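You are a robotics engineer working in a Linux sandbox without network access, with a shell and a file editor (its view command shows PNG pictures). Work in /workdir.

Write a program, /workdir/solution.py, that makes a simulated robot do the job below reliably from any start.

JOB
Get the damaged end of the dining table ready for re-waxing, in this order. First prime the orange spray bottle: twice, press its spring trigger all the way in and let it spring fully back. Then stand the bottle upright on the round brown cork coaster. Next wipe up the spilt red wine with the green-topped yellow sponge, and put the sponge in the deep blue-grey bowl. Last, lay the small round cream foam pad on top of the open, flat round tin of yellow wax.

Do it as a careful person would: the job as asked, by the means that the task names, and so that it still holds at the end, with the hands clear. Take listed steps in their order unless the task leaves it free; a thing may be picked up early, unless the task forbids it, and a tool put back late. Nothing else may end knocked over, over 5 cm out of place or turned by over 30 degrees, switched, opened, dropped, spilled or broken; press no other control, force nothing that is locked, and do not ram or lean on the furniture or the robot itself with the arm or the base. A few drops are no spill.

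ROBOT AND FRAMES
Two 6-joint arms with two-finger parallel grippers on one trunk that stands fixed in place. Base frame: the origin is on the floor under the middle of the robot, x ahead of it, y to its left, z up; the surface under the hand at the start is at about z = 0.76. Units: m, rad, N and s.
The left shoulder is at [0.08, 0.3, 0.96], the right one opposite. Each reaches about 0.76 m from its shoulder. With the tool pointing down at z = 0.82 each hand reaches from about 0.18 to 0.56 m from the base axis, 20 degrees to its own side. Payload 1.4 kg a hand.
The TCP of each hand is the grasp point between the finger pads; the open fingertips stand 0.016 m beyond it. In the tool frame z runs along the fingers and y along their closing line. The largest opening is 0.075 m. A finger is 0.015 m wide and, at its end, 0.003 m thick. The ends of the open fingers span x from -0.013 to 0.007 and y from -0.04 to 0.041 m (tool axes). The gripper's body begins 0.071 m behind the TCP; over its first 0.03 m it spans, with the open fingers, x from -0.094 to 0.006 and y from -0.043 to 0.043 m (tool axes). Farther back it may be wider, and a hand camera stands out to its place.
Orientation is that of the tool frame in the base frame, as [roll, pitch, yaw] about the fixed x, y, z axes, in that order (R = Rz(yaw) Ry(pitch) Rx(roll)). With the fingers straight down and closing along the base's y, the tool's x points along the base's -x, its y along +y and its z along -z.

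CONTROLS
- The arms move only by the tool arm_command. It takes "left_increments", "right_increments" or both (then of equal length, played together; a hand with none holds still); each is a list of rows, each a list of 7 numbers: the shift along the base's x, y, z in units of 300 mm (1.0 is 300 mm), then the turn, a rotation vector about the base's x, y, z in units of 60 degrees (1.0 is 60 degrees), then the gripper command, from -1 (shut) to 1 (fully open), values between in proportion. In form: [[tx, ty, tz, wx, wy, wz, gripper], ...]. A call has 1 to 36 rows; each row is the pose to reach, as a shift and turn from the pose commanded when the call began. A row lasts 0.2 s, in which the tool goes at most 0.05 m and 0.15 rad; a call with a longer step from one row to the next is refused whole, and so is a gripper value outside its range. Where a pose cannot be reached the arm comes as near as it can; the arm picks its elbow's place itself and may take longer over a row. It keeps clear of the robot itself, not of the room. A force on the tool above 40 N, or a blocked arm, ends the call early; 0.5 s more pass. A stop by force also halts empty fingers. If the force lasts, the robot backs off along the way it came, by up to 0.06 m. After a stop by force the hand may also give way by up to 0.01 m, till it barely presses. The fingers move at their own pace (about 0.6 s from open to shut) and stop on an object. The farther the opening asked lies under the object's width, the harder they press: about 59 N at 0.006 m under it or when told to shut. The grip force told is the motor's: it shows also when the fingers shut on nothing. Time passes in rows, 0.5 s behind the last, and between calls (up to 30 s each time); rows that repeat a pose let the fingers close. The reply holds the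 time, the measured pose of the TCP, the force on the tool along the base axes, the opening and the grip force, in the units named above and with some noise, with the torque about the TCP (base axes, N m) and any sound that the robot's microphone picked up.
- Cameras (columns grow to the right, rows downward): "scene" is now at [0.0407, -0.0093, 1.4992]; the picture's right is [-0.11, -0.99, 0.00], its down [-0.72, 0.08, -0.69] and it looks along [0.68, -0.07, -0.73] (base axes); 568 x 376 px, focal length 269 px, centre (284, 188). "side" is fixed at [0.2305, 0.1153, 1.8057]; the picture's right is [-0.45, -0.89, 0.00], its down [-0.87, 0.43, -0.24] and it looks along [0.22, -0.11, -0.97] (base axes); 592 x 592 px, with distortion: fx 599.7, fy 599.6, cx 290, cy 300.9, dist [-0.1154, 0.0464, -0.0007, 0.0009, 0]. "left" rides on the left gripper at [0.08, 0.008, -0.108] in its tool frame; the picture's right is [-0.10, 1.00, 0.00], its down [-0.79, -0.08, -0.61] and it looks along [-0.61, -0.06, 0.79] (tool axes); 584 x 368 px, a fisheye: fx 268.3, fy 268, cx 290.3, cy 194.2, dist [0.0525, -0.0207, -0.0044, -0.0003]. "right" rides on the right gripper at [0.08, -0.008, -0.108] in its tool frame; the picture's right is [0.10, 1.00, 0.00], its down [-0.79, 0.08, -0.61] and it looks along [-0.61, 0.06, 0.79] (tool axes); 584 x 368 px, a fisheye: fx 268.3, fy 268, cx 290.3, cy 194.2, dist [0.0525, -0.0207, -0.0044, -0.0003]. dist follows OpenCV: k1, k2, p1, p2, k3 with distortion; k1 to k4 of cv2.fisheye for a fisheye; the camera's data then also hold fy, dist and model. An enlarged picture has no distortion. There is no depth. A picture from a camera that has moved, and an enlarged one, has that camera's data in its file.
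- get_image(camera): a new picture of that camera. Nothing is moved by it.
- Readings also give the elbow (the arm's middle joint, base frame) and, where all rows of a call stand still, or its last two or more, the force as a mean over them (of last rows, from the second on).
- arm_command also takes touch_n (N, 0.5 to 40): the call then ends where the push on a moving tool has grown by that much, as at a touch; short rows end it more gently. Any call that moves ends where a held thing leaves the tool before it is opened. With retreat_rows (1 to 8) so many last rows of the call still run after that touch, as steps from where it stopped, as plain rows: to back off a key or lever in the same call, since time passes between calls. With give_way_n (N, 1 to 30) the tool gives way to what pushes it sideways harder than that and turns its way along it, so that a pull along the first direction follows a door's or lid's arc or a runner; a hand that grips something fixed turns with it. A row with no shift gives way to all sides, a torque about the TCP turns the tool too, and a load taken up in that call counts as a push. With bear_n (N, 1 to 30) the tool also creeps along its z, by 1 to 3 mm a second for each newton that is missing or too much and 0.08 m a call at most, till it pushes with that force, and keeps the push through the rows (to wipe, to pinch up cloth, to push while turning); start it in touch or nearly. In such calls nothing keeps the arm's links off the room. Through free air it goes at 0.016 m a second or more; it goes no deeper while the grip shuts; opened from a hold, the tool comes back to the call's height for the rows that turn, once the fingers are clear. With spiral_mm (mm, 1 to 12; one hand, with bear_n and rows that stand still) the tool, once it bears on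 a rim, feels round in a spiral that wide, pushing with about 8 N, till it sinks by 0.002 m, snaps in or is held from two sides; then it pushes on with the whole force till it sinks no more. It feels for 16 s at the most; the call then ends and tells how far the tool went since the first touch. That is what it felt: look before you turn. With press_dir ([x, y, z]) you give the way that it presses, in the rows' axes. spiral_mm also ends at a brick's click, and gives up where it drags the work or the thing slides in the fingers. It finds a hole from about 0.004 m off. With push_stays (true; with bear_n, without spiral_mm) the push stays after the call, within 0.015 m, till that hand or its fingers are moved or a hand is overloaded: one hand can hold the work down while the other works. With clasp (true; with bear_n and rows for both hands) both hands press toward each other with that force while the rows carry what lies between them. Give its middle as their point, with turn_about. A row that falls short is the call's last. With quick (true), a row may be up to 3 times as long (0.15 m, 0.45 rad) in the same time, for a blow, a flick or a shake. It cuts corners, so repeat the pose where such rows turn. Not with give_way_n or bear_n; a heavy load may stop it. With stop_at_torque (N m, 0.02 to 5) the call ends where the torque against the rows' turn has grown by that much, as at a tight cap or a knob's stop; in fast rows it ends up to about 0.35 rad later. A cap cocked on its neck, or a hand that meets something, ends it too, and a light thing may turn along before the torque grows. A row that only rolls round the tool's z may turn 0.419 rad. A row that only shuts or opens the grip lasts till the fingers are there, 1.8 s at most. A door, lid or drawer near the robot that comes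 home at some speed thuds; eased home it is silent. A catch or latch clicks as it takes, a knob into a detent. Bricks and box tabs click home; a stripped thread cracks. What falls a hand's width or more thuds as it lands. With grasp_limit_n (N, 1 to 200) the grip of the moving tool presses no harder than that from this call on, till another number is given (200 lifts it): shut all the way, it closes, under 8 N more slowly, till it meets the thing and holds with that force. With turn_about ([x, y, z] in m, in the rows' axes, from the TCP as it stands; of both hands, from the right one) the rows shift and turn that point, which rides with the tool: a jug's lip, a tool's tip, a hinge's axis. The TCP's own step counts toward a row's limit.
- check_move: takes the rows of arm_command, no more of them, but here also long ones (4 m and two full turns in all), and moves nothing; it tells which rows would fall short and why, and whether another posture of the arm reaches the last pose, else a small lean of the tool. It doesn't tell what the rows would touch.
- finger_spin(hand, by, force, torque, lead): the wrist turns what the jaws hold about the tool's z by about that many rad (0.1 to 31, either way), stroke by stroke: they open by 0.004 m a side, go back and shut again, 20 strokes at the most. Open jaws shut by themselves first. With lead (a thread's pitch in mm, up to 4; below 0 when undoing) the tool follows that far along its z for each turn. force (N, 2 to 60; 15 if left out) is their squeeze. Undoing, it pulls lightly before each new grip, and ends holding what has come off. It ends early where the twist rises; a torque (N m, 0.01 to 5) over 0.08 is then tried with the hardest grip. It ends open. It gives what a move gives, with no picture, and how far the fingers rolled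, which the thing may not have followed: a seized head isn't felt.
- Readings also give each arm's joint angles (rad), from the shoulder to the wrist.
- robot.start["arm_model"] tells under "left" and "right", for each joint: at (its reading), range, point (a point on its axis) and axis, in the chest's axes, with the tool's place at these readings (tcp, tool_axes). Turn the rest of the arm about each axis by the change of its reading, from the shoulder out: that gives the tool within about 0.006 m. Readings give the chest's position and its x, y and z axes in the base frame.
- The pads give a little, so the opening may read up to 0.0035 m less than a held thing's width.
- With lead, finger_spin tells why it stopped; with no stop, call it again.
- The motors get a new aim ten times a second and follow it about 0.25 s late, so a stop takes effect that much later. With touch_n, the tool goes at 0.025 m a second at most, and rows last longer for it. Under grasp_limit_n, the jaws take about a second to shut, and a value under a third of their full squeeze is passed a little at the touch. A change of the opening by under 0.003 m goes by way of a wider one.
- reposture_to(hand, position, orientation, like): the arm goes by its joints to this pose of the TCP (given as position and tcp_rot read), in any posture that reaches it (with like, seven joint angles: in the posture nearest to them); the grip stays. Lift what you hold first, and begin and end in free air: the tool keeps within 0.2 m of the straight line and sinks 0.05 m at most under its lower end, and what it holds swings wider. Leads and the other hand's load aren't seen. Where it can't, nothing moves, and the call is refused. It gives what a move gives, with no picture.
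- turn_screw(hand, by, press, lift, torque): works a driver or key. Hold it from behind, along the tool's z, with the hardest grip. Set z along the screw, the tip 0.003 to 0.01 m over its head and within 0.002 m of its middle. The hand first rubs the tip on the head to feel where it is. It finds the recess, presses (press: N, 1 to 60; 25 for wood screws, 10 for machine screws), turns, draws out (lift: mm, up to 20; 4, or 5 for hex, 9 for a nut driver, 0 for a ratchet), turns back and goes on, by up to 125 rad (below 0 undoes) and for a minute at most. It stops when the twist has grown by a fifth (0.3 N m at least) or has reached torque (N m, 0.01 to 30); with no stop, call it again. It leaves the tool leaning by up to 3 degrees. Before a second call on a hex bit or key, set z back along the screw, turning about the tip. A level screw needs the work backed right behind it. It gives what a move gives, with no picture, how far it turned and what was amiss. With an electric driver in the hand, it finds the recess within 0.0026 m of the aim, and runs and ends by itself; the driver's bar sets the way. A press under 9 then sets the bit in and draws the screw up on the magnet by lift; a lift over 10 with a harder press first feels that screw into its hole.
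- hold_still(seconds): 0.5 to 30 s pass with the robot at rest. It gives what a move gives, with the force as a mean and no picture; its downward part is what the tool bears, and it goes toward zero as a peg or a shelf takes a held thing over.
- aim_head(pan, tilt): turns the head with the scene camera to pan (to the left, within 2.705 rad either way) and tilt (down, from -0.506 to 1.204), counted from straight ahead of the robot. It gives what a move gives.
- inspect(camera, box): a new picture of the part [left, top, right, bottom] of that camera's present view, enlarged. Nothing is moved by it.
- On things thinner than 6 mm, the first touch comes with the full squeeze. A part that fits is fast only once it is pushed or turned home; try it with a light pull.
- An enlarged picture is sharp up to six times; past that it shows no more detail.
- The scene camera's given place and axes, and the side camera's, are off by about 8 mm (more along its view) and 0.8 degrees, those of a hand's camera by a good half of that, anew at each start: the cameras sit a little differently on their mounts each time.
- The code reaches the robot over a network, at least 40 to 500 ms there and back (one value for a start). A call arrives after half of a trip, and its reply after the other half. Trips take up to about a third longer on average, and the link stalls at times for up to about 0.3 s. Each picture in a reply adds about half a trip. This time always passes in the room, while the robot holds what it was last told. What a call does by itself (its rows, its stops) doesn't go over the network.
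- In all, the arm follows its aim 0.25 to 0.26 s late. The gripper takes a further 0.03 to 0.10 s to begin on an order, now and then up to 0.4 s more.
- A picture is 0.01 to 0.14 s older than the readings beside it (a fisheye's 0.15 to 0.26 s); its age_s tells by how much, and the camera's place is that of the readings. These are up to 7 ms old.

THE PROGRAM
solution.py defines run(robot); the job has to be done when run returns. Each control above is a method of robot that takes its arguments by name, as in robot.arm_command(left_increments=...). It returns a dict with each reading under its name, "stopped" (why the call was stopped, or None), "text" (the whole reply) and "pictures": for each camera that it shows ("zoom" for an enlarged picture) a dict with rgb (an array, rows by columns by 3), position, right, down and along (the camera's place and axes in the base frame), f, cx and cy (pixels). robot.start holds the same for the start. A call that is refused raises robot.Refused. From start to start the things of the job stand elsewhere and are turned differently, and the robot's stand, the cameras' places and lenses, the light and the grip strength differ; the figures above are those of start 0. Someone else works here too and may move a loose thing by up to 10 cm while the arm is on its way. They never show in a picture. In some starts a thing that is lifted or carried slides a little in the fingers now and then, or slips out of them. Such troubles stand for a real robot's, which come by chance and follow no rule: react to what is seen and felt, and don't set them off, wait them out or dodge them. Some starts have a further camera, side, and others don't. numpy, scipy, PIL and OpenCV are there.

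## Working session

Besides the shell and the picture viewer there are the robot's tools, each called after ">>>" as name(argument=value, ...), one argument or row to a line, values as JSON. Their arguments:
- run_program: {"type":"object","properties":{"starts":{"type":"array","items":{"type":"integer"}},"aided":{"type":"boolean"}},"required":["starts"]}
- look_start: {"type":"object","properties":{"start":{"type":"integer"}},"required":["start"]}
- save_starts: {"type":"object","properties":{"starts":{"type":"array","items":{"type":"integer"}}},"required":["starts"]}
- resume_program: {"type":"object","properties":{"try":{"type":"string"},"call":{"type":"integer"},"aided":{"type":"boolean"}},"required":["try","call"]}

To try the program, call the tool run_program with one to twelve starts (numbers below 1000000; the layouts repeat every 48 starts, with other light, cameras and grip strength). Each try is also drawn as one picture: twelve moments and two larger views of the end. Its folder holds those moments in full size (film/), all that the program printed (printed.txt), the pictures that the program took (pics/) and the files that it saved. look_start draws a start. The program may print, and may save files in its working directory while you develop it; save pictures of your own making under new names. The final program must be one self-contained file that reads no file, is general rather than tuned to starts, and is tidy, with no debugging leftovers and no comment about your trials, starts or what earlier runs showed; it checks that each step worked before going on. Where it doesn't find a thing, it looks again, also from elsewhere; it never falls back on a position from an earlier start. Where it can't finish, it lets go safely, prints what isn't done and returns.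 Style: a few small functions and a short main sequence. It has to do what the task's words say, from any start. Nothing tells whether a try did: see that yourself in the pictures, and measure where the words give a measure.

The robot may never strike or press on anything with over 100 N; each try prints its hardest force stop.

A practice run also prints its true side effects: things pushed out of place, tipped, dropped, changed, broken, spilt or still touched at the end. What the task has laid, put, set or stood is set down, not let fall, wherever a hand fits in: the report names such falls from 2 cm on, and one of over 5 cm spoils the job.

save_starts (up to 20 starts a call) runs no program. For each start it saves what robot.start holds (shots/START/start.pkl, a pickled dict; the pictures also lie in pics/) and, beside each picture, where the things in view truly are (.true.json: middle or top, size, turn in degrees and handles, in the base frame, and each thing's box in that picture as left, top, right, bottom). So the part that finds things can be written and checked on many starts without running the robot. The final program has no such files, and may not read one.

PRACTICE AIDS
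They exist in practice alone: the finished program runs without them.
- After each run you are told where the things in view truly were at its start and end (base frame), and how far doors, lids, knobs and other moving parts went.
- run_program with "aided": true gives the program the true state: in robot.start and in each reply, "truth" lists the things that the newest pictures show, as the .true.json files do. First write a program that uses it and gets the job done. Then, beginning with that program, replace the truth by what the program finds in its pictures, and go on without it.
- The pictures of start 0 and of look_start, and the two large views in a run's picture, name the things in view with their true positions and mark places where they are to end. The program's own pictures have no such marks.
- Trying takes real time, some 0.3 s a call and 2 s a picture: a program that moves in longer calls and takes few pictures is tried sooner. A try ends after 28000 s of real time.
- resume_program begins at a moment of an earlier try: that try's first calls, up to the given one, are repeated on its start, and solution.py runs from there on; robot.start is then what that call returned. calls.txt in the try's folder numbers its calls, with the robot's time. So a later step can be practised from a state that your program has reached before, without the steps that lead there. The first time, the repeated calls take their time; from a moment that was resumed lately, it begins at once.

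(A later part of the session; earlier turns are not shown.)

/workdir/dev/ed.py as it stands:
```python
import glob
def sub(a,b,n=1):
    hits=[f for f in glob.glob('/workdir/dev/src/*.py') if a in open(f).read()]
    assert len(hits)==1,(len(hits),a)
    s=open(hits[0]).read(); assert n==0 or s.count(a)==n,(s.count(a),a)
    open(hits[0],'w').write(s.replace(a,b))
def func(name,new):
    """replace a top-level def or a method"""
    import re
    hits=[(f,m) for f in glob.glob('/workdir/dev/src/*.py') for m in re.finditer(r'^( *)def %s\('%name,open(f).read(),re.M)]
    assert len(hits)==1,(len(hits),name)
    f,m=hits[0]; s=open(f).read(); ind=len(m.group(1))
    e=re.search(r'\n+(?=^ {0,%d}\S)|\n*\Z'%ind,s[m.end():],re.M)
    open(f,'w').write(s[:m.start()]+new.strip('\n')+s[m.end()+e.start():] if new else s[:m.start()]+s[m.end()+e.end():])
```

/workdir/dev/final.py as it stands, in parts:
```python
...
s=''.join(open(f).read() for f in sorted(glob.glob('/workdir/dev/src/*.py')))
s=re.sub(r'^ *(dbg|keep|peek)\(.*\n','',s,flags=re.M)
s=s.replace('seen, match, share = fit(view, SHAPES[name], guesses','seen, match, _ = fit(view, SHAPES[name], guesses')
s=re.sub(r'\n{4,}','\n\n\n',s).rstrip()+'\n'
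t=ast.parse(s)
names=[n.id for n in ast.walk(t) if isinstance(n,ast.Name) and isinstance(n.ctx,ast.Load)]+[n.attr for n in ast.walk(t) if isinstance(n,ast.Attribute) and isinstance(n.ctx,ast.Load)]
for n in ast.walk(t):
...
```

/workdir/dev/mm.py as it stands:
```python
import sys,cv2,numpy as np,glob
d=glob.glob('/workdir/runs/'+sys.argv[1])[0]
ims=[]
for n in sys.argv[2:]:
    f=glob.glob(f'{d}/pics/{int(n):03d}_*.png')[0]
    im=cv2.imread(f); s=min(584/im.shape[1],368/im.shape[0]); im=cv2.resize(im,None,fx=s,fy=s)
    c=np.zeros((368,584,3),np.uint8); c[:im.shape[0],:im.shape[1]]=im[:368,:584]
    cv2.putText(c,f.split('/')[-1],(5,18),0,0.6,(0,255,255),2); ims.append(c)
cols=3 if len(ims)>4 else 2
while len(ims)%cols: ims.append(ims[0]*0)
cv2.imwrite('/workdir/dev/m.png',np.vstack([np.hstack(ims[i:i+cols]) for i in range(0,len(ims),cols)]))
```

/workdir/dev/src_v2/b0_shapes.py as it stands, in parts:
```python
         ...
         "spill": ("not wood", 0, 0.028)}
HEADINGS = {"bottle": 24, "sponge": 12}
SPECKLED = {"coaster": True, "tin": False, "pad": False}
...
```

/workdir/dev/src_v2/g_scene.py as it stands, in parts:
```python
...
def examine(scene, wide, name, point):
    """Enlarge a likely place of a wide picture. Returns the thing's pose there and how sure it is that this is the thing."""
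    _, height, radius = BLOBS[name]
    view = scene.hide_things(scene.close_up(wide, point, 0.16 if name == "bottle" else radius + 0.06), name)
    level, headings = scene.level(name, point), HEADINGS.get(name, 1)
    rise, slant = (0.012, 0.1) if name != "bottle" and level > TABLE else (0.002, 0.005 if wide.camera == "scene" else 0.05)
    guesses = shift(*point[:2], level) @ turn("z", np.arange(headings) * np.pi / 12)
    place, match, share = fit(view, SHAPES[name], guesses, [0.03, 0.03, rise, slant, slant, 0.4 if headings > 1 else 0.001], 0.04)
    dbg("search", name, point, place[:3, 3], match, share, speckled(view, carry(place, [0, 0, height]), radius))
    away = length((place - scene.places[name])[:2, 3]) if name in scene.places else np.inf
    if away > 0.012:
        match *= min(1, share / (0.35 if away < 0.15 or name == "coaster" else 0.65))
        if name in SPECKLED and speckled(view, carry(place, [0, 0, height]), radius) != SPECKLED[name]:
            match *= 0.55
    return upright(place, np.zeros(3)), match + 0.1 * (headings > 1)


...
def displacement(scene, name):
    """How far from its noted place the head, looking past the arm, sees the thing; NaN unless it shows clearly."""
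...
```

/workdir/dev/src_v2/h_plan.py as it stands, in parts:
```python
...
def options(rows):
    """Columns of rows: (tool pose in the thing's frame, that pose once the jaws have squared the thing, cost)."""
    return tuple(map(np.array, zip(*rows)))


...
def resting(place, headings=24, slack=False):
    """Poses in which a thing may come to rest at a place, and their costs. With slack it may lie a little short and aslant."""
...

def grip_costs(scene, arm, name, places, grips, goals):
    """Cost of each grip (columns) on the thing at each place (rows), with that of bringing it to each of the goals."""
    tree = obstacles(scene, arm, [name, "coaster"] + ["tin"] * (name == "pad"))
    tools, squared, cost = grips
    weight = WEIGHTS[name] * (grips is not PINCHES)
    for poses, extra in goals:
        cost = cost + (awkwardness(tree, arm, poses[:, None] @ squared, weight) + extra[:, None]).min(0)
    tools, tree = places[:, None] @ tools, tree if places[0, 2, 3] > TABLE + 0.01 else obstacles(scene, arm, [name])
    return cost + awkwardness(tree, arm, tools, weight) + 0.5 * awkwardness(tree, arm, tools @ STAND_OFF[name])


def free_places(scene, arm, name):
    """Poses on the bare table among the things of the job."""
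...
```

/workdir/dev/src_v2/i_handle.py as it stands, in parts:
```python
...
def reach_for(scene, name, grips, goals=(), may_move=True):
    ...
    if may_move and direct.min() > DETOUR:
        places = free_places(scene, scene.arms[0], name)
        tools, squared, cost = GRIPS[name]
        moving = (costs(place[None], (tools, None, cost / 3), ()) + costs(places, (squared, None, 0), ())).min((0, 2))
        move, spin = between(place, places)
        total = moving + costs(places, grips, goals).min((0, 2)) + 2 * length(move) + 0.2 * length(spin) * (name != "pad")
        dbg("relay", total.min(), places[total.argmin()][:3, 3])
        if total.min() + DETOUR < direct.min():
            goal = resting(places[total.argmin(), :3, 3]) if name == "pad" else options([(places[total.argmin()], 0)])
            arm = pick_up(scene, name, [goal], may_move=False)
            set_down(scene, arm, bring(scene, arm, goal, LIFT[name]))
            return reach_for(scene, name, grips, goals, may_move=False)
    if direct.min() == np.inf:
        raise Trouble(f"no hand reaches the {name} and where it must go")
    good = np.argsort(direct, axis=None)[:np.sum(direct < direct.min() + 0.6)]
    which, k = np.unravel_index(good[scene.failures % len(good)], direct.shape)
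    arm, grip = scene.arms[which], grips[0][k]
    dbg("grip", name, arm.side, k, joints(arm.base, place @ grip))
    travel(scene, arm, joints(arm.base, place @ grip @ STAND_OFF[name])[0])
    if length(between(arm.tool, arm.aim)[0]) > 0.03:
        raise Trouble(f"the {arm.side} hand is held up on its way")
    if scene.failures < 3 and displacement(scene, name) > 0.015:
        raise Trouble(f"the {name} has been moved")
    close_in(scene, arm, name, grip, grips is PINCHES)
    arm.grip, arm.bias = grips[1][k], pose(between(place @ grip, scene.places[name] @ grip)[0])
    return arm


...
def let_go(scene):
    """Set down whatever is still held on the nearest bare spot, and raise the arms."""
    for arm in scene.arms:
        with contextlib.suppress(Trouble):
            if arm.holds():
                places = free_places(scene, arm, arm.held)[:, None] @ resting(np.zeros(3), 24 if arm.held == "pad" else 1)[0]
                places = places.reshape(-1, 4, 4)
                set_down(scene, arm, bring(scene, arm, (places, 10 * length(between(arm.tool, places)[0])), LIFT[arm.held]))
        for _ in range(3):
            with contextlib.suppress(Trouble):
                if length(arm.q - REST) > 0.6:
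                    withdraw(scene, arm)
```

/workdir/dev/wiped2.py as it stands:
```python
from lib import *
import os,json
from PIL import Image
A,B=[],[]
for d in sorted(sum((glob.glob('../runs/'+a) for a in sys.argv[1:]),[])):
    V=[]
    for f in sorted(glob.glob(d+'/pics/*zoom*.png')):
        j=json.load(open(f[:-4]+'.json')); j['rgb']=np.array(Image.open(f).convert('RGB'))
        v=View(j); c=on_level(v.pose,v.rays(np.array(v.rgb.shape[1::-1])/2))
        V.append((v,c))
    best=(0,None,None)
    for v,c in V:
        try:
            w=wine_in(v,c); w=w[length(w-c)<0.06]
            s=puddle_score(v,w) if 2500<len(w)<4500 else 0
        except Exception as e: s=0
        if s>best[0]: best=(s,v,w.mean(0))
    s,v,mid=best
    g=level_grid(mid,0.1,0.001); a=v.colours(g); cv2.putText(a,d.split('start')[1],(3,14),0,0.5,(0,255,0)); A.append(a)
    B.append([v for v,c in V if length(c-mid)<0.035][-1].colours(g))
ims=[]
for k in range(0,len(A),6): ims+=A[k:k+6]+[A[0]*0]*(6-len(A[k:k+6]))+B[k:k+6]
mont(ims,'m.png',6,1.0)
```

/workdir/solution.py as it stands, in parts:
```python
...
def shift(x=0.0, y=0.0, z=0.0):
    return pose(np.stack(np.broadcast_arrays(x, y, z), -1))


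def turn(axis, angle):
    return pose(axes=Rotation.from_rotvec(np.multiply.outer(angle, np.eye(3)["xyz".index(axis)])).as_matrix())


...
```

```bash
cd /workdir/dev && python3 mm.py 039_start312 216 218 219 225 237 240 && python3 -c "
import cv2; im=cv2.imread('m.png'); cv2.imwrite('m.png',cv2.resize(im,None,fx=.7,fy=.7))"; sed -n '/^194 /,/^203 /p' ../runs/040_start312/trace.txt | cut -c1-150; grep "# search" ../runs/040_start312/trace.txt | head -22 | cut -c1-120
```

```text
194 341.1 find><genexpr>>look_toward aim_head pan=0.16 tilt=0.95
195  <genexpr>>look_toward>view get_image camera=scene
196  search_spill>close_up>view inspect camera=scene box=[233.89 192.86 302.78 259.22]
   # spill [0.37  0.116 0.76 ] 3684 0.754
197 342.8 find><genexpr>>look_toward aim_head pan=-0.09 tilt=1.2
198  <genexpr>>look_toward>view get_image camera=scene
199  examine>close_up>view inspect camera=scene box=[253.17 154.06 308.46 205.73]
   # search sponge [ 0.306 -0.033  0.792] [ 0.306 -0.033  0.762] 0.977 1.0 True
   # direct [7.908 6.931]
   # relay 2.74 [0.442 0.036 0.76 ]
200 350.0 find><genexpr>>look_toward aim_head pan=-0.09 tilt=1.2
201  <genexpr>>look_toward>view get_image camera=scene
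202  examine>close_up>view inspect camera=scene box=[253.16 154.06 308.42 205.7 ]
   # search sponge [ 0.306 -0.033  0.792] [ 0.306 -0.033  0.762] 0.981 1.0 True
   # direct [2.783 9.23 ]
   # grip sponge left 15 [[-0.772  0.679  1.724  0.551  0.208 -0.742]]
   # travel 0 3.477 -0.012 0.027
203 358.6 pick_up>reach_for>travel L n33 d[  -3.7 -315.2 -562.9] p[ 0.309 -0.013  0.843] F[-1.8  2.5 -0.1] gap 0.0748/0.1 
   # search bottle [0.391 0.239 0.84 ] [0.382 0.234 0.76 ] 0.739 1.0 True
   # search sponge [ 0.305 -0.035  0.79 ] [ 0.306 -0.033  0.762] 0.977 1.0 True
   # search tin [0.715 0.081 0.781] [0.717 0.082 0.757] 0.97 1.0 False
   # search coaster [0.532 0.244 0.766] [0.524 0.249 0.761] 0.842 0.662 True
   # search pad [ 0.555 -0.062  0.782] [ 0.557 -0.063  0.761] 0.981 1.0 False
   # search bowl [ 0.376 -0.168  0.83 ] [ 0.368 -0.166  0.76 ] 0.872 1.0 False
   # search bottle [0.382 0.234 0.84 ] [0.382 0.234 0.76 ] 0.705 1.0 True
   # search bottle [0.382 0.234 0.84 ] [0.382 0.235 0.76 ] 0.695 1.0 True
   # search bottle [0.382 0.235 0.84 ] [0.381 0.234 0.761] 0.662 0.598 True
   # search bottle [0.455 0.004 0.835] [0.453 0.006 0.76 ] 0.815 1.0 True
   # search bottle [0.453 0.006 0.84 ] [0.454 0.007 0.759] 0.888 0.678 True
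   # search bottle [0.446 0.006 0.839] [0.451 0.004 0.76 ] 0.83 1.0 True
   # search coaster [0.524 0.249 0.767] [0.525 0.249 0.76 ] 0.951 1.0 True
   # search bottle [0.451 0.004 0.84 ] [0.45  0.004 0.76 ] 0.804 1.0 True
   # search bottle [0.45  0.004 0.84 ] [0.45  0.004 0.76 ] 0.81 1.0 True
   # search bottle [0.45  0.004 0.84 ] [0.45  0.004 0.76 ] 0.836 0.824 True
   # search bottle [0.451 0.003 0.84 ] [0.448 0.005 0.76 ] 0.901 1.0 True
   # search bottle [0.448 0.005 0.84 ] [0.447 0.004 0.76 ] 0.869 0.947 True
   # search coaster [0.525 0.249 0.766] [0.525 0.249 0.76 ] 0.906 0.592 True
   # search bottle [0.523 0.25  0.843] [0.516 0.239 0.766] 0.932 1.0 True
   # search coaster [0.525 0.249 0.766] [0.524 0.248 0.761] 0.885 0.485 True
   # search sponge [ 0.306 -0.033  0.792] [ 0.306 -0.033  0.762] 0.977 1.0 True
```

View /workdir/dev/m.png

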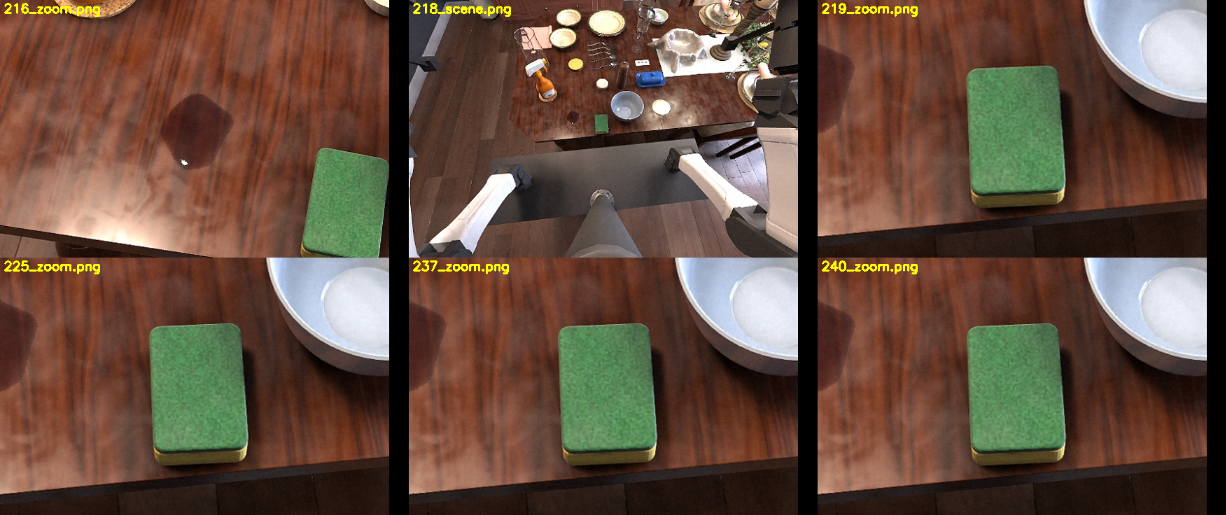

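```bash
cd /workdir/dev && python3 - <<'E'
from ed import *
sub('''            goal = resting(places[total.argmin(), :3, 3]) if name == "pad" else options([(places[total.argmin()], 0)])
''','''            goal = options((same, 0) for same in alike(name, places[total.argmin()]))
''')
sub('''                places = free_places(scene, arm, arm.held)[:, None] @ resting(np.zeros(3), 24 if arm.held == "pad" else 1)[0]
                places = places.reshape(-1, 4, 4)
''','''                places = alike(arm.held, free_places(scene, arm, arm.held))
''')
sub('''def grip_costs(''','''def alike(name, places):
    """The poses, and all those in which the thing looks the same."""
    spins = resting(np.zeros(3), SYMMETRY[name])[0]
    return (np.reshape(places, (-1, 1, 4, 4)) @ spins).reshape(-1, 4, 4)


def grip_costs(''')
sub('''HEADINGS = {"bottle": 24, "sponge": 12}''','''SYMMETRY = {"bottle": 1, "sponge": 2, "pad": 24}''')
sub('''HEADINGS.get(name, 1)''','''24 // SYMMETRY.get(name, 24)''')
sub('''displacement(scene, name) > 0.015:''','''displacement(scene, name) > 0.015 + 0.01 * scene.failures:''')
E
grep -n HEADINGS src/*; ls ../runs/039_start307/pics | grep png | awk -F_ '$1>=44 && $1<=125' | tr '\n' ' '; python3 mm.py 039_start307 $(ls ../runs/039_start307/pics | grep "left.png\|right.png" | awk -F_ '$1>=44 && $1<=125 {print $1+0}' | head -9) && python3 -c "
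import cv2; im=cv2.imread('m.png'); cv2.imwrite('m.png',cv2.resize(im,None,fx=.7,fy=.7))"
```

```text
044_zoom.png 046_scene.png 047_zoom.png 052_scene.png 053_zoom.png 056_right.png 061_right.png 065_right.png 077_right.png 085_right.png 098_scene.png 099_zoom.png 101_scene.png 102_zoom.png 106_scene.png 107_zoom.png 109_left.png 113_left.png 
```

View /workdir/dev/m.png

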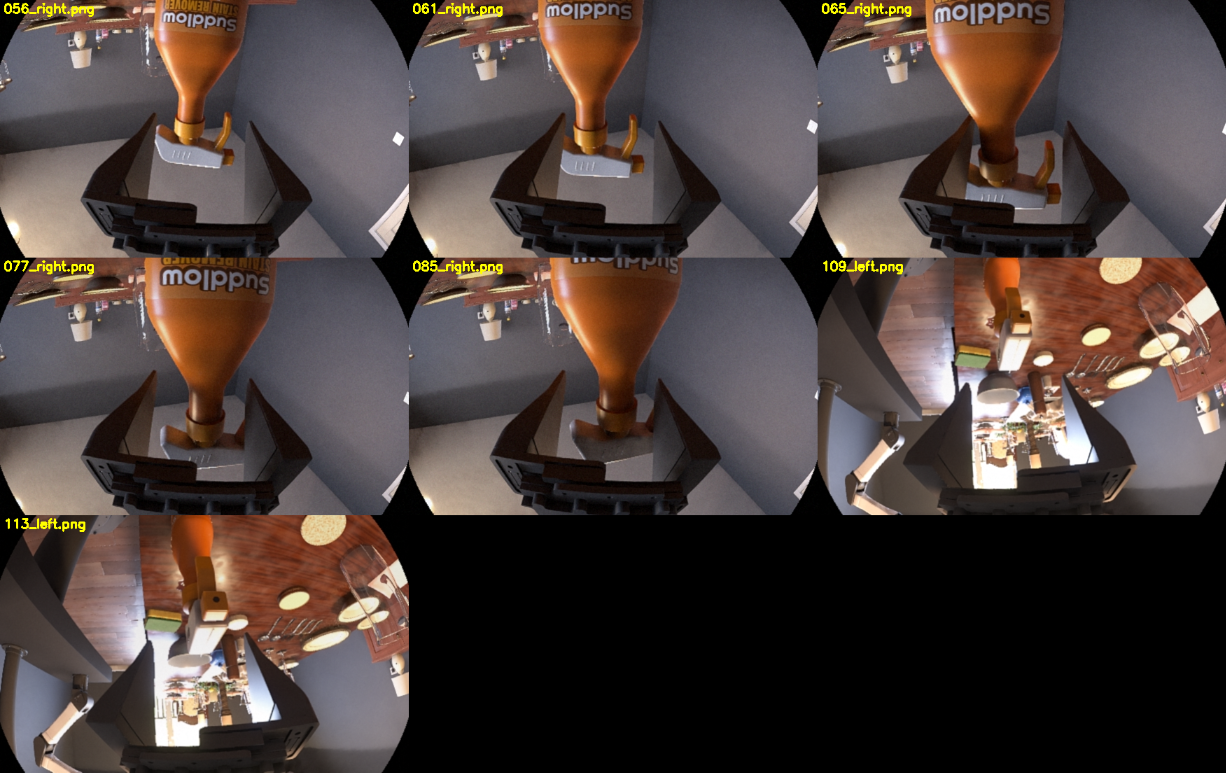

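```bash
cd /workdir/dev && python3 final.py && cd .. && python3 - <<'E'
import solution as s, numpy as np
P=s.shift(.4,.1,.76)@s.turn("z",.3)
for n in ("bottle","sponge","pad"):
    g=s.options((same,0) for same in s.alike(n,P)); print(n,g[0].shape,g[1].shape,s.alike(n,np.array([P,P,P])).shape, g[0][-1][:2].round(2).tolist())
print([24//s.SYMMETRY.get(n,24) for n in s.SHAPES])
E
cd dev; cp ../solution.py final_v3.py
```

```text
1296 lines; longest 151
bottle (1, 4, 4) (1,) (3, 4, 4) [[0.96, -0.3, 0.0, 0.4], [0.3, 0.96, 0.0, 0.1]]
sponge (2, 4, 4) (2,) (6, 4, 4) [[-0.96, 0.3, 0.0, 0.4], [-0.3, -0.96, 0.0, 0.1]]
pad (24, 4, 4) (24,) (72, 4, 4) [[1.0, -0.04, 0.0, 0.4], [0.04, 1.0, 0.0, 0.1]]
[24, 12, 1, 1, 1, 1]
```

>>> run_program(
  starts=[314,315,316,317,318,319,320,321,370,323,324,325],
)

```text
start 314: the program ran to its end; ended at 430 s after 240 calls; force stops 0; side effects: none; picture: runs/041_start314/film.png
truly, at the start (base frame, m): small spray bottle trigger middle [0.459, 0.246, 0.94], turned to -0.0 degrees (shut 0.0, open 20.0); small spray bottle middle [0.455, 0.215, 0.872], turned -98.0 degrees; coaster top [0.644, 0.229, 0.766], turned 92.0 degrees; sponge middle [0.52, -0.102, 0.776]; slop bowl middle [0.435, -0.291, 0.803], turned 166.0 degrees; round foam wax pad middle [0.696, -0.184, 0.772]; furniture wax tin middle [0.608, 0.006, 0.771], turned 81.0 degrees; wax tin lid middle [0.48, -0.47, 0.764], turned 180.0 degrees; pepper mill middle [0.645, -0.27, 0.85], turned -180.0 degrees; salt shaker middle [0.705, -0.29, 0.804], turned -180.0 degrees; butter dish lid middle [0.665, -0.45, 0.796], turned -90.0 degrees; butter dish middle [0.665, -0.45, 0.768], turned -90.0 degrees; coaster middle [0.644, 0.229, 0.763],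 turned 92.0 degrees; soup spoon middle [0.79, -0.19, 0.769], turned -88.0 degrees; candle remote middle [0.8, -0.43, 0.764], turned -180.0 degrees
truly, at the end (base frame, m): small spray bottle trigger middle [0.614, 0.243, 0.946], turned to -0.0 degrees (shut 0.0, open 20.0); small spray bottle middle [0.641, 0.229, 0.878], turned -29.0 degrees; coaster top [0.645, 0.229, 0.766], turned 91.0 degrees; sponge middle [0.437, -0.291, 0.796]; slop bowl middle [0.435, -0.291, 0.803], turned 166.0 degrees; round foam wax pad middle [0.611, 0.007, 0.792]; furniture wax tin middle [0.608, 0.006, 0.771], turned 81.0 degrees
truly, parts that move: small spray bottle trigger turns from 0 (shut) to 20 (open) degrees: -0 at the start, -0 to 20 on the way, -0 at the end; remote off button slides from 0 (shut) to 2 (open) mm: -0 at the start, -0 to -0 on the way, -0 at the end; remote dim button slides from 0 (shut) to 2 (open) mm: -0 at the start, -0 to -0 on the way, -0 at the end
The job is done.

start 315: the program ran to its end; ended at 400 s after 251 calls; force stops 0; side effects: none; picture: runs/041_start315/film.png
truly, at the start (base frame, m): small spray bottle trigger middle [0.454, 0.184, 0.94], turned to -0.0 degrees (shut 0.0, open 20.0); small spray bottle middle [0.446, 0.214, 0.872], turned 105.0 degrees; coaster top [0.581, 0.305, 0.766], turned -83.0 degrees; sponge middle [0.372, -0.026, 0.776]; slop bowl middle [0.345, -0.201, 0.803], turned -26.0 degrees; round foam wax pad middle [0.608, -0.087, 0.772]; furniture wax tin middle [0.685, 0.13, 0.771], turned -122.0 degrees; wax tin lid middle [0.38, -0.37, 0.764], turned 180.0 degrees; butter dish lid middle [0.565, -0.35, 0.796], turned -90.0 degrees; pepper mill middle [0.545, -0.17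, 0.85], turned -180.0 degrees; butter dish middle [0.565, -0.35, 0.768], turned -90.0 degrees; salt shaker middle [0.605, -0.19, 0.804], turned -180.0 degrees; coaster middle [0.581, 0.305, 0.763], turned -83.0 degrees; remote off button middle [0.7, -0.308, 0.77], slid to -0.0 (shut 0.0, open 0.002); remote dim button middle [0.7, -0.331, 0.77], slid to -0.0 (shut 0.0, open 0.002); candle remote middle [0.7, -0.33, 0.764], turned -180.0 degrees
truly, at the end (base frame, m): small spray bottle trigger middle [0.598, 0.278, 0.946], turned to -0.0 degrees (shut 0.0, open 20.0); small spray bottle middle [0.576, 0.299, 0.878], turned 136.0 degrees; coaster top [0.581, 0.305, 0.766], turned -83.0 degrees; sponge middle [0.345, -0.194, 0.797]; slop bowl middle [0.345, -0.201, 0.803], turned -26.0 degrees; round foam wax pad middle [0.688, 0.132, 0.792]; furniture wax tin middle [0.685, 0.13, 0.771], turned -122.0 degrees
truly, parts that move: small spray bottle trigger turns from 0 (shut) to 20 (open) degrees: -0 at the start, -0 to 20 on the way, -0 at the end; remote off button slides from 0 (shut) to 2 (open) mm: -0 at the start, -0 to -0 on the way, -0 at the end; remote dim button slides from 0 (shut) to 2 (open) mm: -0 at the start, -0 to -0 on the way, -0 at the end; remote on button slides from 0 (shut) to 2 (open) mm: -0 at the start, -0 to -0 on the way, -0 at the end
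The job is done.

start 316: the program ran to its end; ended at 456 s after 253 calls; force stops 0; side effects: none; picture: runs/041_start316/film.png
truly, at the start (base frame, m): small spray bottle trigger middle [0.514, 0.278, 0.94], turned to -0.0 degrees (shut 0.0, open 20.0); small spray bottle middle [0.517, 0.247, 0.872], turned -83.0 degrees; coaster top [0.634, 0.303, 0.766], turned -75.0 degrees; sponge middle [0.481, -0.027, 0.776]; slop bowl middle [0.457, -0.183, 0.803], turned -12.0 degrees; round foam wax pad middle [0.649, 0.015, 0.772]; furniture wax tin middle [0.664, 0.152, 0.771], turned -138.0 degrees; wax tin lid middle [0.48, -0.37, 0.764], turned 180.0 degrees; pepper mill middle [0.645, -0.17, 0.85], turned -180.0 degrees; butter dish lid middle [0.665, -0.35, 0.796], turned -90.0 degrees; butter dish middle [0.665, -0.35, 0.768], turned -90.0 degrees; salt shaker middle [0.705, -0.19, 0.804], turned -180.0 degrees; remote dim button middle [0.8, -0.331, 0.77], slid to -0.0 (shut 0.0, open 0.002); candle remote middle [0.8, -0.33, 0.764], turned -180.0 degrees; remote on button middle [0.8, -0.353, 0.77], slid to -0.0 (shut 0.0, open 0.002); soup spoon middle [0.79, -0.09, 0.769], turned -88.0 degrees
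truly, at the end (base frame, m): small spray bottle trigger middle [0.602, 0.317, 0.946], turned to -0.0 degrees (shut 0.0, open 20.0); small spray bottle middle [0.629, 0.302, 0.878], turned -30.0 degrees; coaster top [0.634, 0.303, 0.766], turned -75.0 degrees; sponge middle [0.459, -0.177, 0.797]; slop bowl middle [0.457, -0.183, 0.803], turned -11.0 degrees; round foam wax pad middle [0.668, 0.153, 0.792]; furniture wax tin middle [0.664, 0.152, 0.771], turned -138.0 degrees
truly, parts that move: small spray bottle trigger turns from 0 (shut) to 20 (open) degrees: -0 at the start, -0 to 20 on the way, -0 at the end; remote dim button slides from 0 (shut) to 2 (open) mm: -0 at the start, -0 to -0 on the way, -0 at the end; remote on button slides from 0 (shut) to 2 (open) mm: -0 at the start, -0 to -0 on the way, -0 at the end
Trying to wipe up the wine: the sponge is no longer where it was seen
Trying to wipe up the wine: the sponge has been moved
Trying to wipe up the wine: the sponge is no longer where it was seen
The job is done.

start 317: the program ran to its end; ended at 509 s after 257 calls; force stops 0; side effects: none; picture: runs/041_start317/film.png
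truly, at the start (base frame, m): small spray bottle trigger middle [0.388, 0.166, 0.94], turned to -0.0 degrees (shut 0.0, open 20.0); small spray bottle middle [0.406, 0.191, 0.872], turned 54.0 degrees; coaster top [0.573, 0.108, 0.766], turned 52.0 degrees; sponge middle [0.453, -0.07, 0.776]; slop bowl middle [0.432, -0.26, 0.803], turned 4.0 degrees; round foam wax pad middle [0.601, -0.144, 0.772]; furniture wax tin middle [0.612, -0.045, 0.771], turned -91.0 degrees; wax tin lid middle [0.43, -0.42, 0.764], turned 180.0 degrees; pepper mill middle [0.595, -0.22, 0.85], turned -180.0 degrees; butter dish lid middle [0.615, -0.4, 0.796], turned -90.0 degrees; butter dish middle [0.615, -0.4, 0.768], turned -90.0 degrees; salt shaker middle [0.655, -0.24, 0.804], turned -180.0 degrees; coaster middle [0.573, 0.108, 0.763], turned 52.0 degrees; candle remote middle [0.75, -0.38, 0.764], turned -180.0 degrees; soup spoon middle [0.74, -0.14, 0.769], turned -88.0 degrees; water jug middle [0.81, 0.26, 0.865], turned 20.0 degrees
truly, at the end (base frame, m): small spray bottle trigger middle [0.534, 0.118, 0.946], turned to -0.0 degrees (shut 0.0, open 20.0); small spray bottle middle [0.565, 0.117, 0.878], turned -2.0 degrees; coaster top [0.573, 0.108, 0.766], turned 52.0 degrees; sponge middle [0.435, -0.26, 0.796]; slop bowl middle [0.432, -0.26, 0.803], turned 4.0 degrees; round foam wax pad middle [0.615, -0.046, 0.792]; furniture wax tin middle [0.612, -0.045, 0.771], turned -91.0 degrees
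truly, parts that move: small spray bottle trigger turns from 0 (shut) to 20 (open) degrees: -0 at the start, -0 to 20 on the way, -0 at the end; remote off button slides from 0 (shut) to 2 (open) mm: -0 at the start, -0 to -0 on the way, -0 at the end
The job is done.

start 318: the program ran to its end; ended at 468 s after 265 calls; force stops 0; side effects: none; picture: runs/041_start318/film.png
truly, at the start (base frame, m): small spray bottle trigger middle [0.41, 0.191, 0.94], turned to -0.0 degrees (shut 0.0, open 20.0); small spray bottle middle [0.437, 0.204, 0.872], turned 26.0 degrees; coaster top [0.618, 0.271, 0.766], turned -92.0 degrees; sponge middle [0.532, -0.082, 0.776]; slop bowl middle [0.38, -0.248, 0.803], turned -166.0 degrees; round foam wax pad middle [0.723, 0.012, 0.772]; furniture wax tin middle [0.593, 0.104, 0.771], turned 51.0 degrees; wax tin lid middle [0.43, -0.42, 0.764], turned 180.0 degrees; pepper mill middle [0.595, -0.22, 0.85], turned -180.0 degrees; butter dish lid middle [0.615, -0.4, 0.796], turned -90.0 degrees; butter dish middle [0.615, -0.4, 0.768], turned -90.0 degrees; salt shaker middle [0.655, -0.24, 0.804], turned -180.0 degrees; coaster middle [0.618, 0.271, 0.763], turned -92.0 degrees; candle remote middle [0.75, -0.38, 0.764], turned -180.0 degrees; soup spoon middle [0.74, -0.14, 0.769], turned -88.0 degrees; soup spoon middle [0.8, -0.14, 0.769], turned -90.0 degrees
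truly, at the end (base frame, m): small spray bottle trigger middle [0.578, 0.255, 0.946], turned to -0.0 degrees (shut 0.0, open 20.0); small spray bottle middle [0.607, 0.264, 0.878], turned 17.0 degrees; coaster top [0.618, 0.271, 0.766], turned -92.0 degrees; sponge middle [0.382, -0.247, 0.796]; slop bowl middle [0.38, -0.248, 0.803], turned -166.0 degrees; round foam wax pad middle [0.604, 0.091, 0.792]; furniture wax tin middle [0.607, 0.102, 0.771], turned 54.0 degrees
truly, parts that move: small spray bottle trigger turns from 0 (shut) to 20 (open) degrees: -0 at the start, -0 to 20 on the way, -0 at the end; remote off button slides from 0 (shut) to 2 (open) mm: -0 at the start, -0 to -0 on the way, -0 at the end; remote dim button slides from 0 (shut) to 2 (open) mm: -0 at the start, -0 to -0 on the way, -0 at the end
Trying to lay the pad on the tin: the fingers did not close on the pad
Trying to lay the pad on the tin: the pad is not held well
The job is done.

start 319: the program ran to its end; ended at 396 s after 223 calls; force stops 0; side effects: none; picture: runs/041_start319/film.png
truly, at the start (base frame, m): small spray bottle trigger middle [0.38, 0.21, 0.94], turned to -0.0 degrees (shut 0.0, open 20.0); small spray bottle middle [0.409, 0.201, 0.872], turned -17.0 degrees; coaster top [0.613, 0.288, 0.766], turned -169.0 degrees; sponge middle [0.37, -0.063, 0.776]; slop bowl middle [0.371, -0.252, 0.803], turned 177.0 degrees; round foam wax pad middle [0.602, -0.089, 0.772]; furniture wax tin middle [0.66, 0.077, 0.771], turned 51.0 degrees; wax tin lid middle [0.43, -0.42, 0.764], turned 180.0 degrees; pepper mill middle [0.595, -0.22, 0.85], turned -180.0 degrees; coaster middle [0.613, 0.288, 0.763], turned -169.0 degrees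; butter dish lid middle [0.615, -0.4, 0.796], turned -90.0 degrees; butter dish middle [0.615, -0.4, 0.768], turned -90.0 degrees; salt shaker middle [0.655, -0.24, 0.804], turned -180.0 degrees; candle remote middle [0.75, -0.38, 0.764], turned -180.0 degrees; soup spoon middle [0.74, -0.14, 0.769], turned -88.0 degrees; water jug middle [0.81, 0.26, 0.865], turned 20.0 degrees
truly, at the end (base frame, m): small spray bottle trigger middle [0.574, 0.302, 0.946], turned to -0.0 degrees (shut 0.0, open 20.0); small spray bottle middle [0.604, 0.294, 0.878], turned -16.0 degrees; coaster top [0.613, 0.288, 0.766], turned -169.0 degrees; sponge middle [0.37, -0.254, 0.796]; slop bowl middle [0.371, -0.252, 0.803], turned 177.0 degrees; round foam wax pad middle [0.66, 0.076, 0.792]; furniture wax tin middle [0.66, 0.077, 0.771], turned 51.0 degrees
truly, parts that move: small spray bottle trigger turns from 0 (shut) to 20 (open) degrees: -0 at the start, -0 to 20 on the way, -0 at the end; remote off button slides from 0 (shut) to 2 (open) mm: -0 at the start, -0 to -0 on the way, -0 at the end
The job is done.

start 320: the program ran to its end; ended at 594 s after 308 calls; force stops 0; side effects: none; picture: runs/041_start320/film.png
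truly, at the start (base frame, m): small spray bottle trigger middle [0.359, -0.055, 0.94], turned to -0.0 degrees (shut 0.0, open 20.0); small spray bottle middle [0.348, -0.027, 0.872], turned 113.0 degrees; coaster top [0.453, 0.207, 0.766], turned -100.0 degrees; sponge middle [0.496, -0.209, 0.776]; slop bowl middle [0.612, -0.305, 0.803], turned 39.0 degrees; round foam wax pad middle [0.658, -0.083, 0.772]; furniture wax tin middle [0.733, 0.124, 0.771], turned -34.0 degrees; coaster middle [0.453, 0.207, 0.763], turned -100.0 degrees; water jug middle [0.601, 0.332, 0.865], turned 65.0 degrees; pepper mill middle [0.788, -0.159, 0.85], turned -135.0 degrees; folded napkin middle [0.747, 0.513, 0.762], its own corners [[0.747, 0.655, 0.761], [0.742, 0.651, 0.762], [0.749, 0.646, 0.763], [0.752, 0.647, 0.764]], 26% lying open; wax tin lid middle [0.813, -0.417, 0.764], turned -135.0 degrees; soup bowl middle [0.827, 0.332, 0.783], turned -95.0 degrees
truly, at the end (base frame, m): small spray bottle trigger middle [0.467, 0.17, 0.946], turned to -0.0 degrees (shut 0.0, open 20.0); small spray bottle middle [0.459, 0.199, 0.878], turned 106.0 degrees; coaster top [0.453, 0.207, 0.766], turned -100.0 degrees; sponge middle [0.614, -0.307, 0.796]; slop bowl middle [0.612, -0.305, 0.803], turned 39.0 degrees; round foam wax pad middle [0.72, 0.128, 0.793]; furniture wax tin middle [0.733, 0.124, 0.771], turned -34.0 degrees
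truly, parts that move: small spray bottle trigger turns from 0 (shut) to 20 (open) degrees: -0 at the start, -0 to 20 on the way, -0 at the end
Trying to stand the bottle on the coaster: the bottle did not come to rest in the middle of the coaster
The job is done.

start 321: the program ran to its end; ended at 421 s after 242 calls; force stops 0; side effects: none; picture: runs/041_start321/film.png
truly, at the start (base frame, m): small spray bottle trigger middle [0.406, 0.22, 0.94], turned to -0.0 degrees (shut 0.0, open 20.0); small spray bottle middle [0.409, 0.189, 0.872], turned -84.0 degrees; coaster top [0.659, 0.24, 0.766], turned -162.0 degrees; sponge middle [0.396, -0.079, 0.776]; slop bowl middle [0.454, -0.292, 0.803], turned 151.0 degrees; round foam wax pad middle [0.685, -0.1, 0.772]; furniture wax tin middle [0.638, 0.026, 0.771], turned -149.0 degrees; wax tin lid middle [0.48, -0.47, 0.764], turned 180.0 degrees; pepper mill middle [0.645, -0.27, 0.85], turned -180.0 degrees; coaster middle [0.659, 0.24, 0.763], turned -162.0 degrees; salt shaker middle [0.705, -0.29, 0.804], turned -180.0 degrees; butter dish lid middle [0.665, -0.45, 0.796], turned -90.0 degrees; butter dish middle [0.665, -0.45, 0.768], turned -90.0 degrees; soup spoon middle [0.79, -0.19, 0.769], turned -88.0 degrees; candle remote middle [0.8, -0.43, 0.764], turned -180.0 degrees
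truly, at the end (base frame, m): small spray bottle trigger middle [0.626, 0.261, 0.946], turned to -0.0 degrees (shut 0.0, open 20.0); small spray bottle middle [0.652, 0.245, 0.878], turned -30.0 degrees; coaster top [0.659, 0.24, 0.766], turned -162.0 degrees; sponge middle [0.456, -0.282, 0.799]; slop bowl middle [0.454, -0.292, 0.803], turned 151.0 degrees; round foam wax pad middle [0.638, 0.026, 0.792]; furniture wax tin middle [0.638, 0.026, 0.771], turned -149.0 degrees
truly, parts that move: small spray bottle trigger turns from 0 (shut) to 20 (open) degrees: -0 at the start, -0 to 20 on the way, -0 at the end
The job is done.

start 370: the program ran to its end; ended at 451 s after 240 calls; force stops 0; side effects: none; picture: runs/041_start370/film.png
truly, at the start (base frame, m): small spray bottle middle [0.557, 0.276, 0.872], turned -127.0 degrees; coaster top [0.729, 0.093, 0.766], turned -59.0 degrees; sponge middle [0.359, 0.024, 0.776]; slop bowl middle [0.274, -0.141, 0.803], turned -52.0 degrees; round foam wax pad middle [0.478, -0.14, 0.772]; furniture wax tin middle [0.573, -0.013, 0.771], turned 13.0 degrees; butter dish lid middle [0.293, -0.364, 0.796], turned -135.0 degrees; pepper mill middle [0.407, -0.223, 0.85], turned 135.0 degrees; butter dish middle [0.293, -0.364, 0.768], turned -135.0 degrees; salt shaker middle [0.435, -0.279, 0.804], turned 135.0 degrees; remote off button middle [0.418, -0.43, 0.77], slid to -0.0 (shut 0.0, open 0.002); wax tin lid middle [0.148, -0.247, 0.764], turned 135.0 degrees; remote dim button middle [0.402, -0.446, 0.77], slid to -0.0 (shut 0.0, open 0.002); candle remote middle [0.403, -0.445, 0.764], turned 135.0 degrees; remote on button middle [0.386, -0.462, 0.77], slid to -0.0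 (shut 0.0, open 0.002); soup spoon middle [0.566, -0.269, 0.769], turned -133.0 degrees
truly, at the end (base frame, m): small spray bottle trigger middle [0.737, 0.066, 0.946], turned to -0.0 degrees (shut 0.0, open 20.0); small spray bottle middle [0.722, 0.092, 0.878], turned 120.0 degrees; coaster top [0.729, 0.093, 0.766], turned -59.0 degrees; sponge middle [0.275, -0.144, 0.796]; slop bowl middle [0.274, -0.141, 0.803], turned -52.0 degrees; round foam wax pad middle [0.574, -0.014, 0.792]; furniture wax tin middle [0.573, -0.013, 0.771], turned 13.0 degrees
truly, parts that move: remote off button slides from 0 (shut) to 2 (open) mm: -0 at the start, -0 to -0 on the way, -0 at the end; remote dim button slides from 0 (shut) to 2 (open) mm: -0 at the start, -0 to -0 on the way, -0 at the end; remote on button slides from 0 (shut) to 2 (open) mm: -0 at the start, -0 to -0 on the way, -0 at the end; small spray bottle trigger turns from 0 (shut) to 20 (open) degrees: -0 at the start, -0 to 20 on the way, -0 at the end
The job is done.

start 323: the program ran to its end; ended at 519 s after 266 calls; force stops 0; side effects: none; picture: runs/041_start323/film.png
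truly, at the start (base frame, m): small spray bottle trigger middle [0.362, 0.208, 0.94], turned to -0.0 degrees (shut 0.0, open 20.0); small spray bottle middle [0.393, 0.209, 0.872], turned 4.0 degrees; coaster top [0.601, 0.154, 0.766], turned -108.0 degrees; sponge middle [0.593, -0.021, 0.776]; slop bowl middle [0.478, -0.193, 0.803], turned -144.0 degrees; round foam wax pad middle [0.699, -0.083, 0.772]; furniture wax tin middle [0.726, 0.146, 0.771], turned -174.0 degrees; wax tin lid middle [0.48, -0.37, 0.764], turned 180.0 degrees; coaster middle [0.601, 0.154, 0.763], turned -108.0 degrees; pepper mill middle [0.645, -0.17, 0.85], turned -180.0 degrees; butter dish lid middle [0.665, -0.35, 0.796], turned -90.0 degrees; butter dish middle [0.665, -0.35, 0.768], turned -90.0 degrees; salt shaker middle [0.705, -0.19, 0.804], turned -180.0 degrees; remote off button middle [0.8, -0.308, 0.77], slid to -0.0 (shut 0.0, open 0.002); remote dim button middle [0.8, -0.331, 0.77], slid to -0.0 (shut 0.0, open 0.002); candle remote middle [0.8, -0.33, 0.764], turned -180.0 degrees
truly, at the end (base frame, m): small spray bottle trigger middle [0.557, 0.165, 0.946], turned to -0.0 degrees (shut 0.0, open 20.0); small spray bottle middle [0.588, 0.162, 0.878], turned -5.0 degrees; coaster top [0.601, 0.153, 0.766], turned -108.0 degrees; sponge middle [0.481, -0.193, 0.797]; slop bowl middle [0.477, -0.195, 0.803], turned -142.0 degrees; round foam wax pad middle [0.722, 0.141, 0.792]; furniture wax tin middle [0.726, 0.146, 0.771], turned -174.0 degrees
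truly, parts that move: small spray bottle trigger turns from 0 (shut) to 20 (open) degrees: -0 at the start, -0 to 20 on the way, -0 at the end; remote off button slides from 0 (shut) to 2 (open) mm: -0 at the start, -0 to -0 on the way, -0 at the end; remote dim button slides from 0 (shut) to 2 (open) mm: -0 at the start, -0 to -0 on the way, -0 at the end; remote on button slides from 0 (shut) to 2 (open) mm: -0 at the start, -0 to -0 on the way, -0 at the end
The job is done.

start 324: the program ran to its end; ended at 483 s after 296 calls; force stops 0; side effects: none; picture: runs/041_start324/film.png
truly, at the start (base frame, m): small spray bottle trigger middle [0.457, 0.132, 0.94], turned to -0.0 degrees (shut 0.0, open 20.0); small spray bottle middle [0.428, 0.121, 0.872], turned -159.0 degrees; coaster top [0.624, 0.199, 0.766], turned 160.0 degrees; sponge middle [0.427, -0.108, 0.776]; slop bowl middle [0.422, -0.276, 0.803], turned -94.0 degrees; round foam wax pad middle [0.621, -0.135, 0.772]; furniture wax tin middle [0.587, -0.01, 0.771], turned 79.0 degrees; pepper mill middle [0.595, -0.27, 0.85], turned -180.0 degrees; wax tin lid middle [0.43, -0.47, 0.764], turned 180.0 degrees; salt shaker middle [0.655, -0.29, 0.804], turned -180.0 degrees; coaster middle [0.624, 0.199, 0.763], turned 160.0 degrees; butter dish lid middle [0.615, -0.45, 0.796], turned -90.0 degrees; butter dish middle [0.615, -0.45, 0.768], turned -90.0 degrees; soup spoon middle [0.74, -0.19, 0.769], turned -88.0 degrees; remote off button middle [0.75, -0.408, 0.77], slid to -0.0 (shut 0.0, open 0.002); remote dim button middle [0.75, -0.431, 0.77], slid to -0.0 (shut 0.0, open 0.002)
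truly, at the end (base frame, m): small spray bottle trigger middle [0.659, 0.204, 0.946], turned to -0.0 degrees (shut 0.0, open 20.0); small spray bottle middle [0.628, 0.204, 0.878], turned 180.0 degrees; coaster top [0.624, 0.199, 0.766], turned 160.0 degrees; sponge middle [0.428, -0.276, 0.797]; slop bowl middle [0.422, -0.276, 0.803], turned -94.0 degrees; round foam wax pad middle [0.595, -0.007, 0.792]; furniture wax tin middle [0.587, -0.01, 0.771], turned 79.0 degrees
truly, parts that move: small spray bottle trigger turns from 0 (shut) to 20 (open) degrees: -0 at the start, -0 to 20 on the way, -0 at the end; remote off button slides from 0 (shut) to 2 (open) mm: -0 at the start, -0 to -0 on the way, -0 at the end; remote dim button slides from 0 (shut) to 2 (open) mm: -0 at the start, -0 to -0 on the way, -0 at the end
Trying to prime the bottle: the bottle is no longer where it was seen
Trying to prime the bottle: the trigger did not go all the way in
Trying to prime the bottle: the trigger did not go all the way in
The job is done.

start 325: the program ran to its end; ended at 421 s after 258 calls; force stops 0; side effects: none; picture: runs/041_start325/film.png
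truly, at the start (base frame, m): small spray bottle trigger middle [0.417, 0.201, 0.94], turned to -0.0 degrees (shut 0.0, open 20.0); small spray bottle middle [0.408, 0.231, 0.872], turned 106.0 degrees; coaster top [0.618, 0.25, 0.766], turned 167.0 degrees; sponge middle [0.361, -0.079, 0.776]; slop bowl middle [0.4, -0.251, 0.803], turned 64.0 degrees; round foam wax pad middle [0.636, -0.106, 0.772]; furniture wax tin middle [0.674, 0.091, 0.771], turned 71.0 degrees; wax tin lid middle [0.43, -0.42, 0.764], turned 180.0 degrees; coaster middle [0.618, 0.25, 0.763], turned 167.0 degrees; pepper mill middle [0.595, -0.22, 0.85], turned -180.0 degrees; butter dish lid middle [0.615, -0.4, 0.796], turned -90.0 degrees; butter dish middle [0.615, -0.4, 0.768], turned -90.0 degrees; salt shaker middle [0.655, -0.24, 0.804], turned -180.0 degrees; water jug middle [0.81, 0.26, 0.865], turned 20.0 degrees; remote off button middle [0.75, -0.358, 0.77], slid to -0.0 (shut 0.0, open 0.002); remote dim button middle [0.75, -0.381, 0.77], slid to -0.0 (shut 0.0, open 0.002)
truly, at the end (base frame, m): small spray bottle trigger middle [0.647, 0.235, 0.946], turned to -0.0 degrees (shut 0.0, open 20.0); small spray bottle middle [0.618, 0.243, 0.878], turned 166.0 degrees; coaster top [0.618, 0.25, 0.766], turned 167.0 degrees; sponge middle [0.4, -0.252, 0.796]; slop bowl middle [0.4, -0.251, 0.803], turned 64.0 degrees; round foam wax pad middle [0.679, 0.092, 0.792]; furniture wax tin middle [0.674, 0.091, 0.771], turned 71.0 degrees
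truly, parts that move: small spray bottle trigger turns from 0 (shut) to 20 (open) degrees: -0 at the start, -0 to 20 on the way, -0 at the end; remote off button slides from 0 (shut) to 2 (open) mm: -0 at the start, -0 to -0 on the way, -0 at the end; remote dim button slides from 0 (shut) to 2 (open) mm: -0 at the start, -0 to -0 on the way, -0 at the end; remote on button slides from 0 (shut) to 2 (open) mm: -0 at the start, -0 to -0 on the way, -0 at the end
The job is done.
```

```bash
cd /workdir/dev && python3 wiped2.py '041_start*' && python3 -c "
import cv2; im=cv2.imread('m.png'); cv2.imwrite('w.png',cv2.resize(im,None,fx=.75,fy=.75))"; ls ../runs/041_start324/pics | grep "left.png\|right.png" | tr '\n' ' '; python3 mm.py 041_start324 $(ls ../runs/041_start324/pics | grep "left.png\|right.png" | awk -F_ '$1>=44 {print $1+0}' | head -15) && python3 -c "
import cv2; im=cv2.imread('m.png'); cv2.imwrite('m.png',cv2.resize(im,None,fx=.65,fy=.65))"
```

```text
000_left.png 000_right.png 008_left.png 016_right.png 051_right.png 067_left.png 072_left.png 075_left.png 084_left.png 101_right.png 109_right.png 114_right.png 124_right.png 141_left.png 145_left.png 148_left.png 156_left.png 164_left.png 185_left.png 191_left.png 230_right.png 233_right.png 255_right.png 287_right.png 290_right.png 303_right.png 
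```

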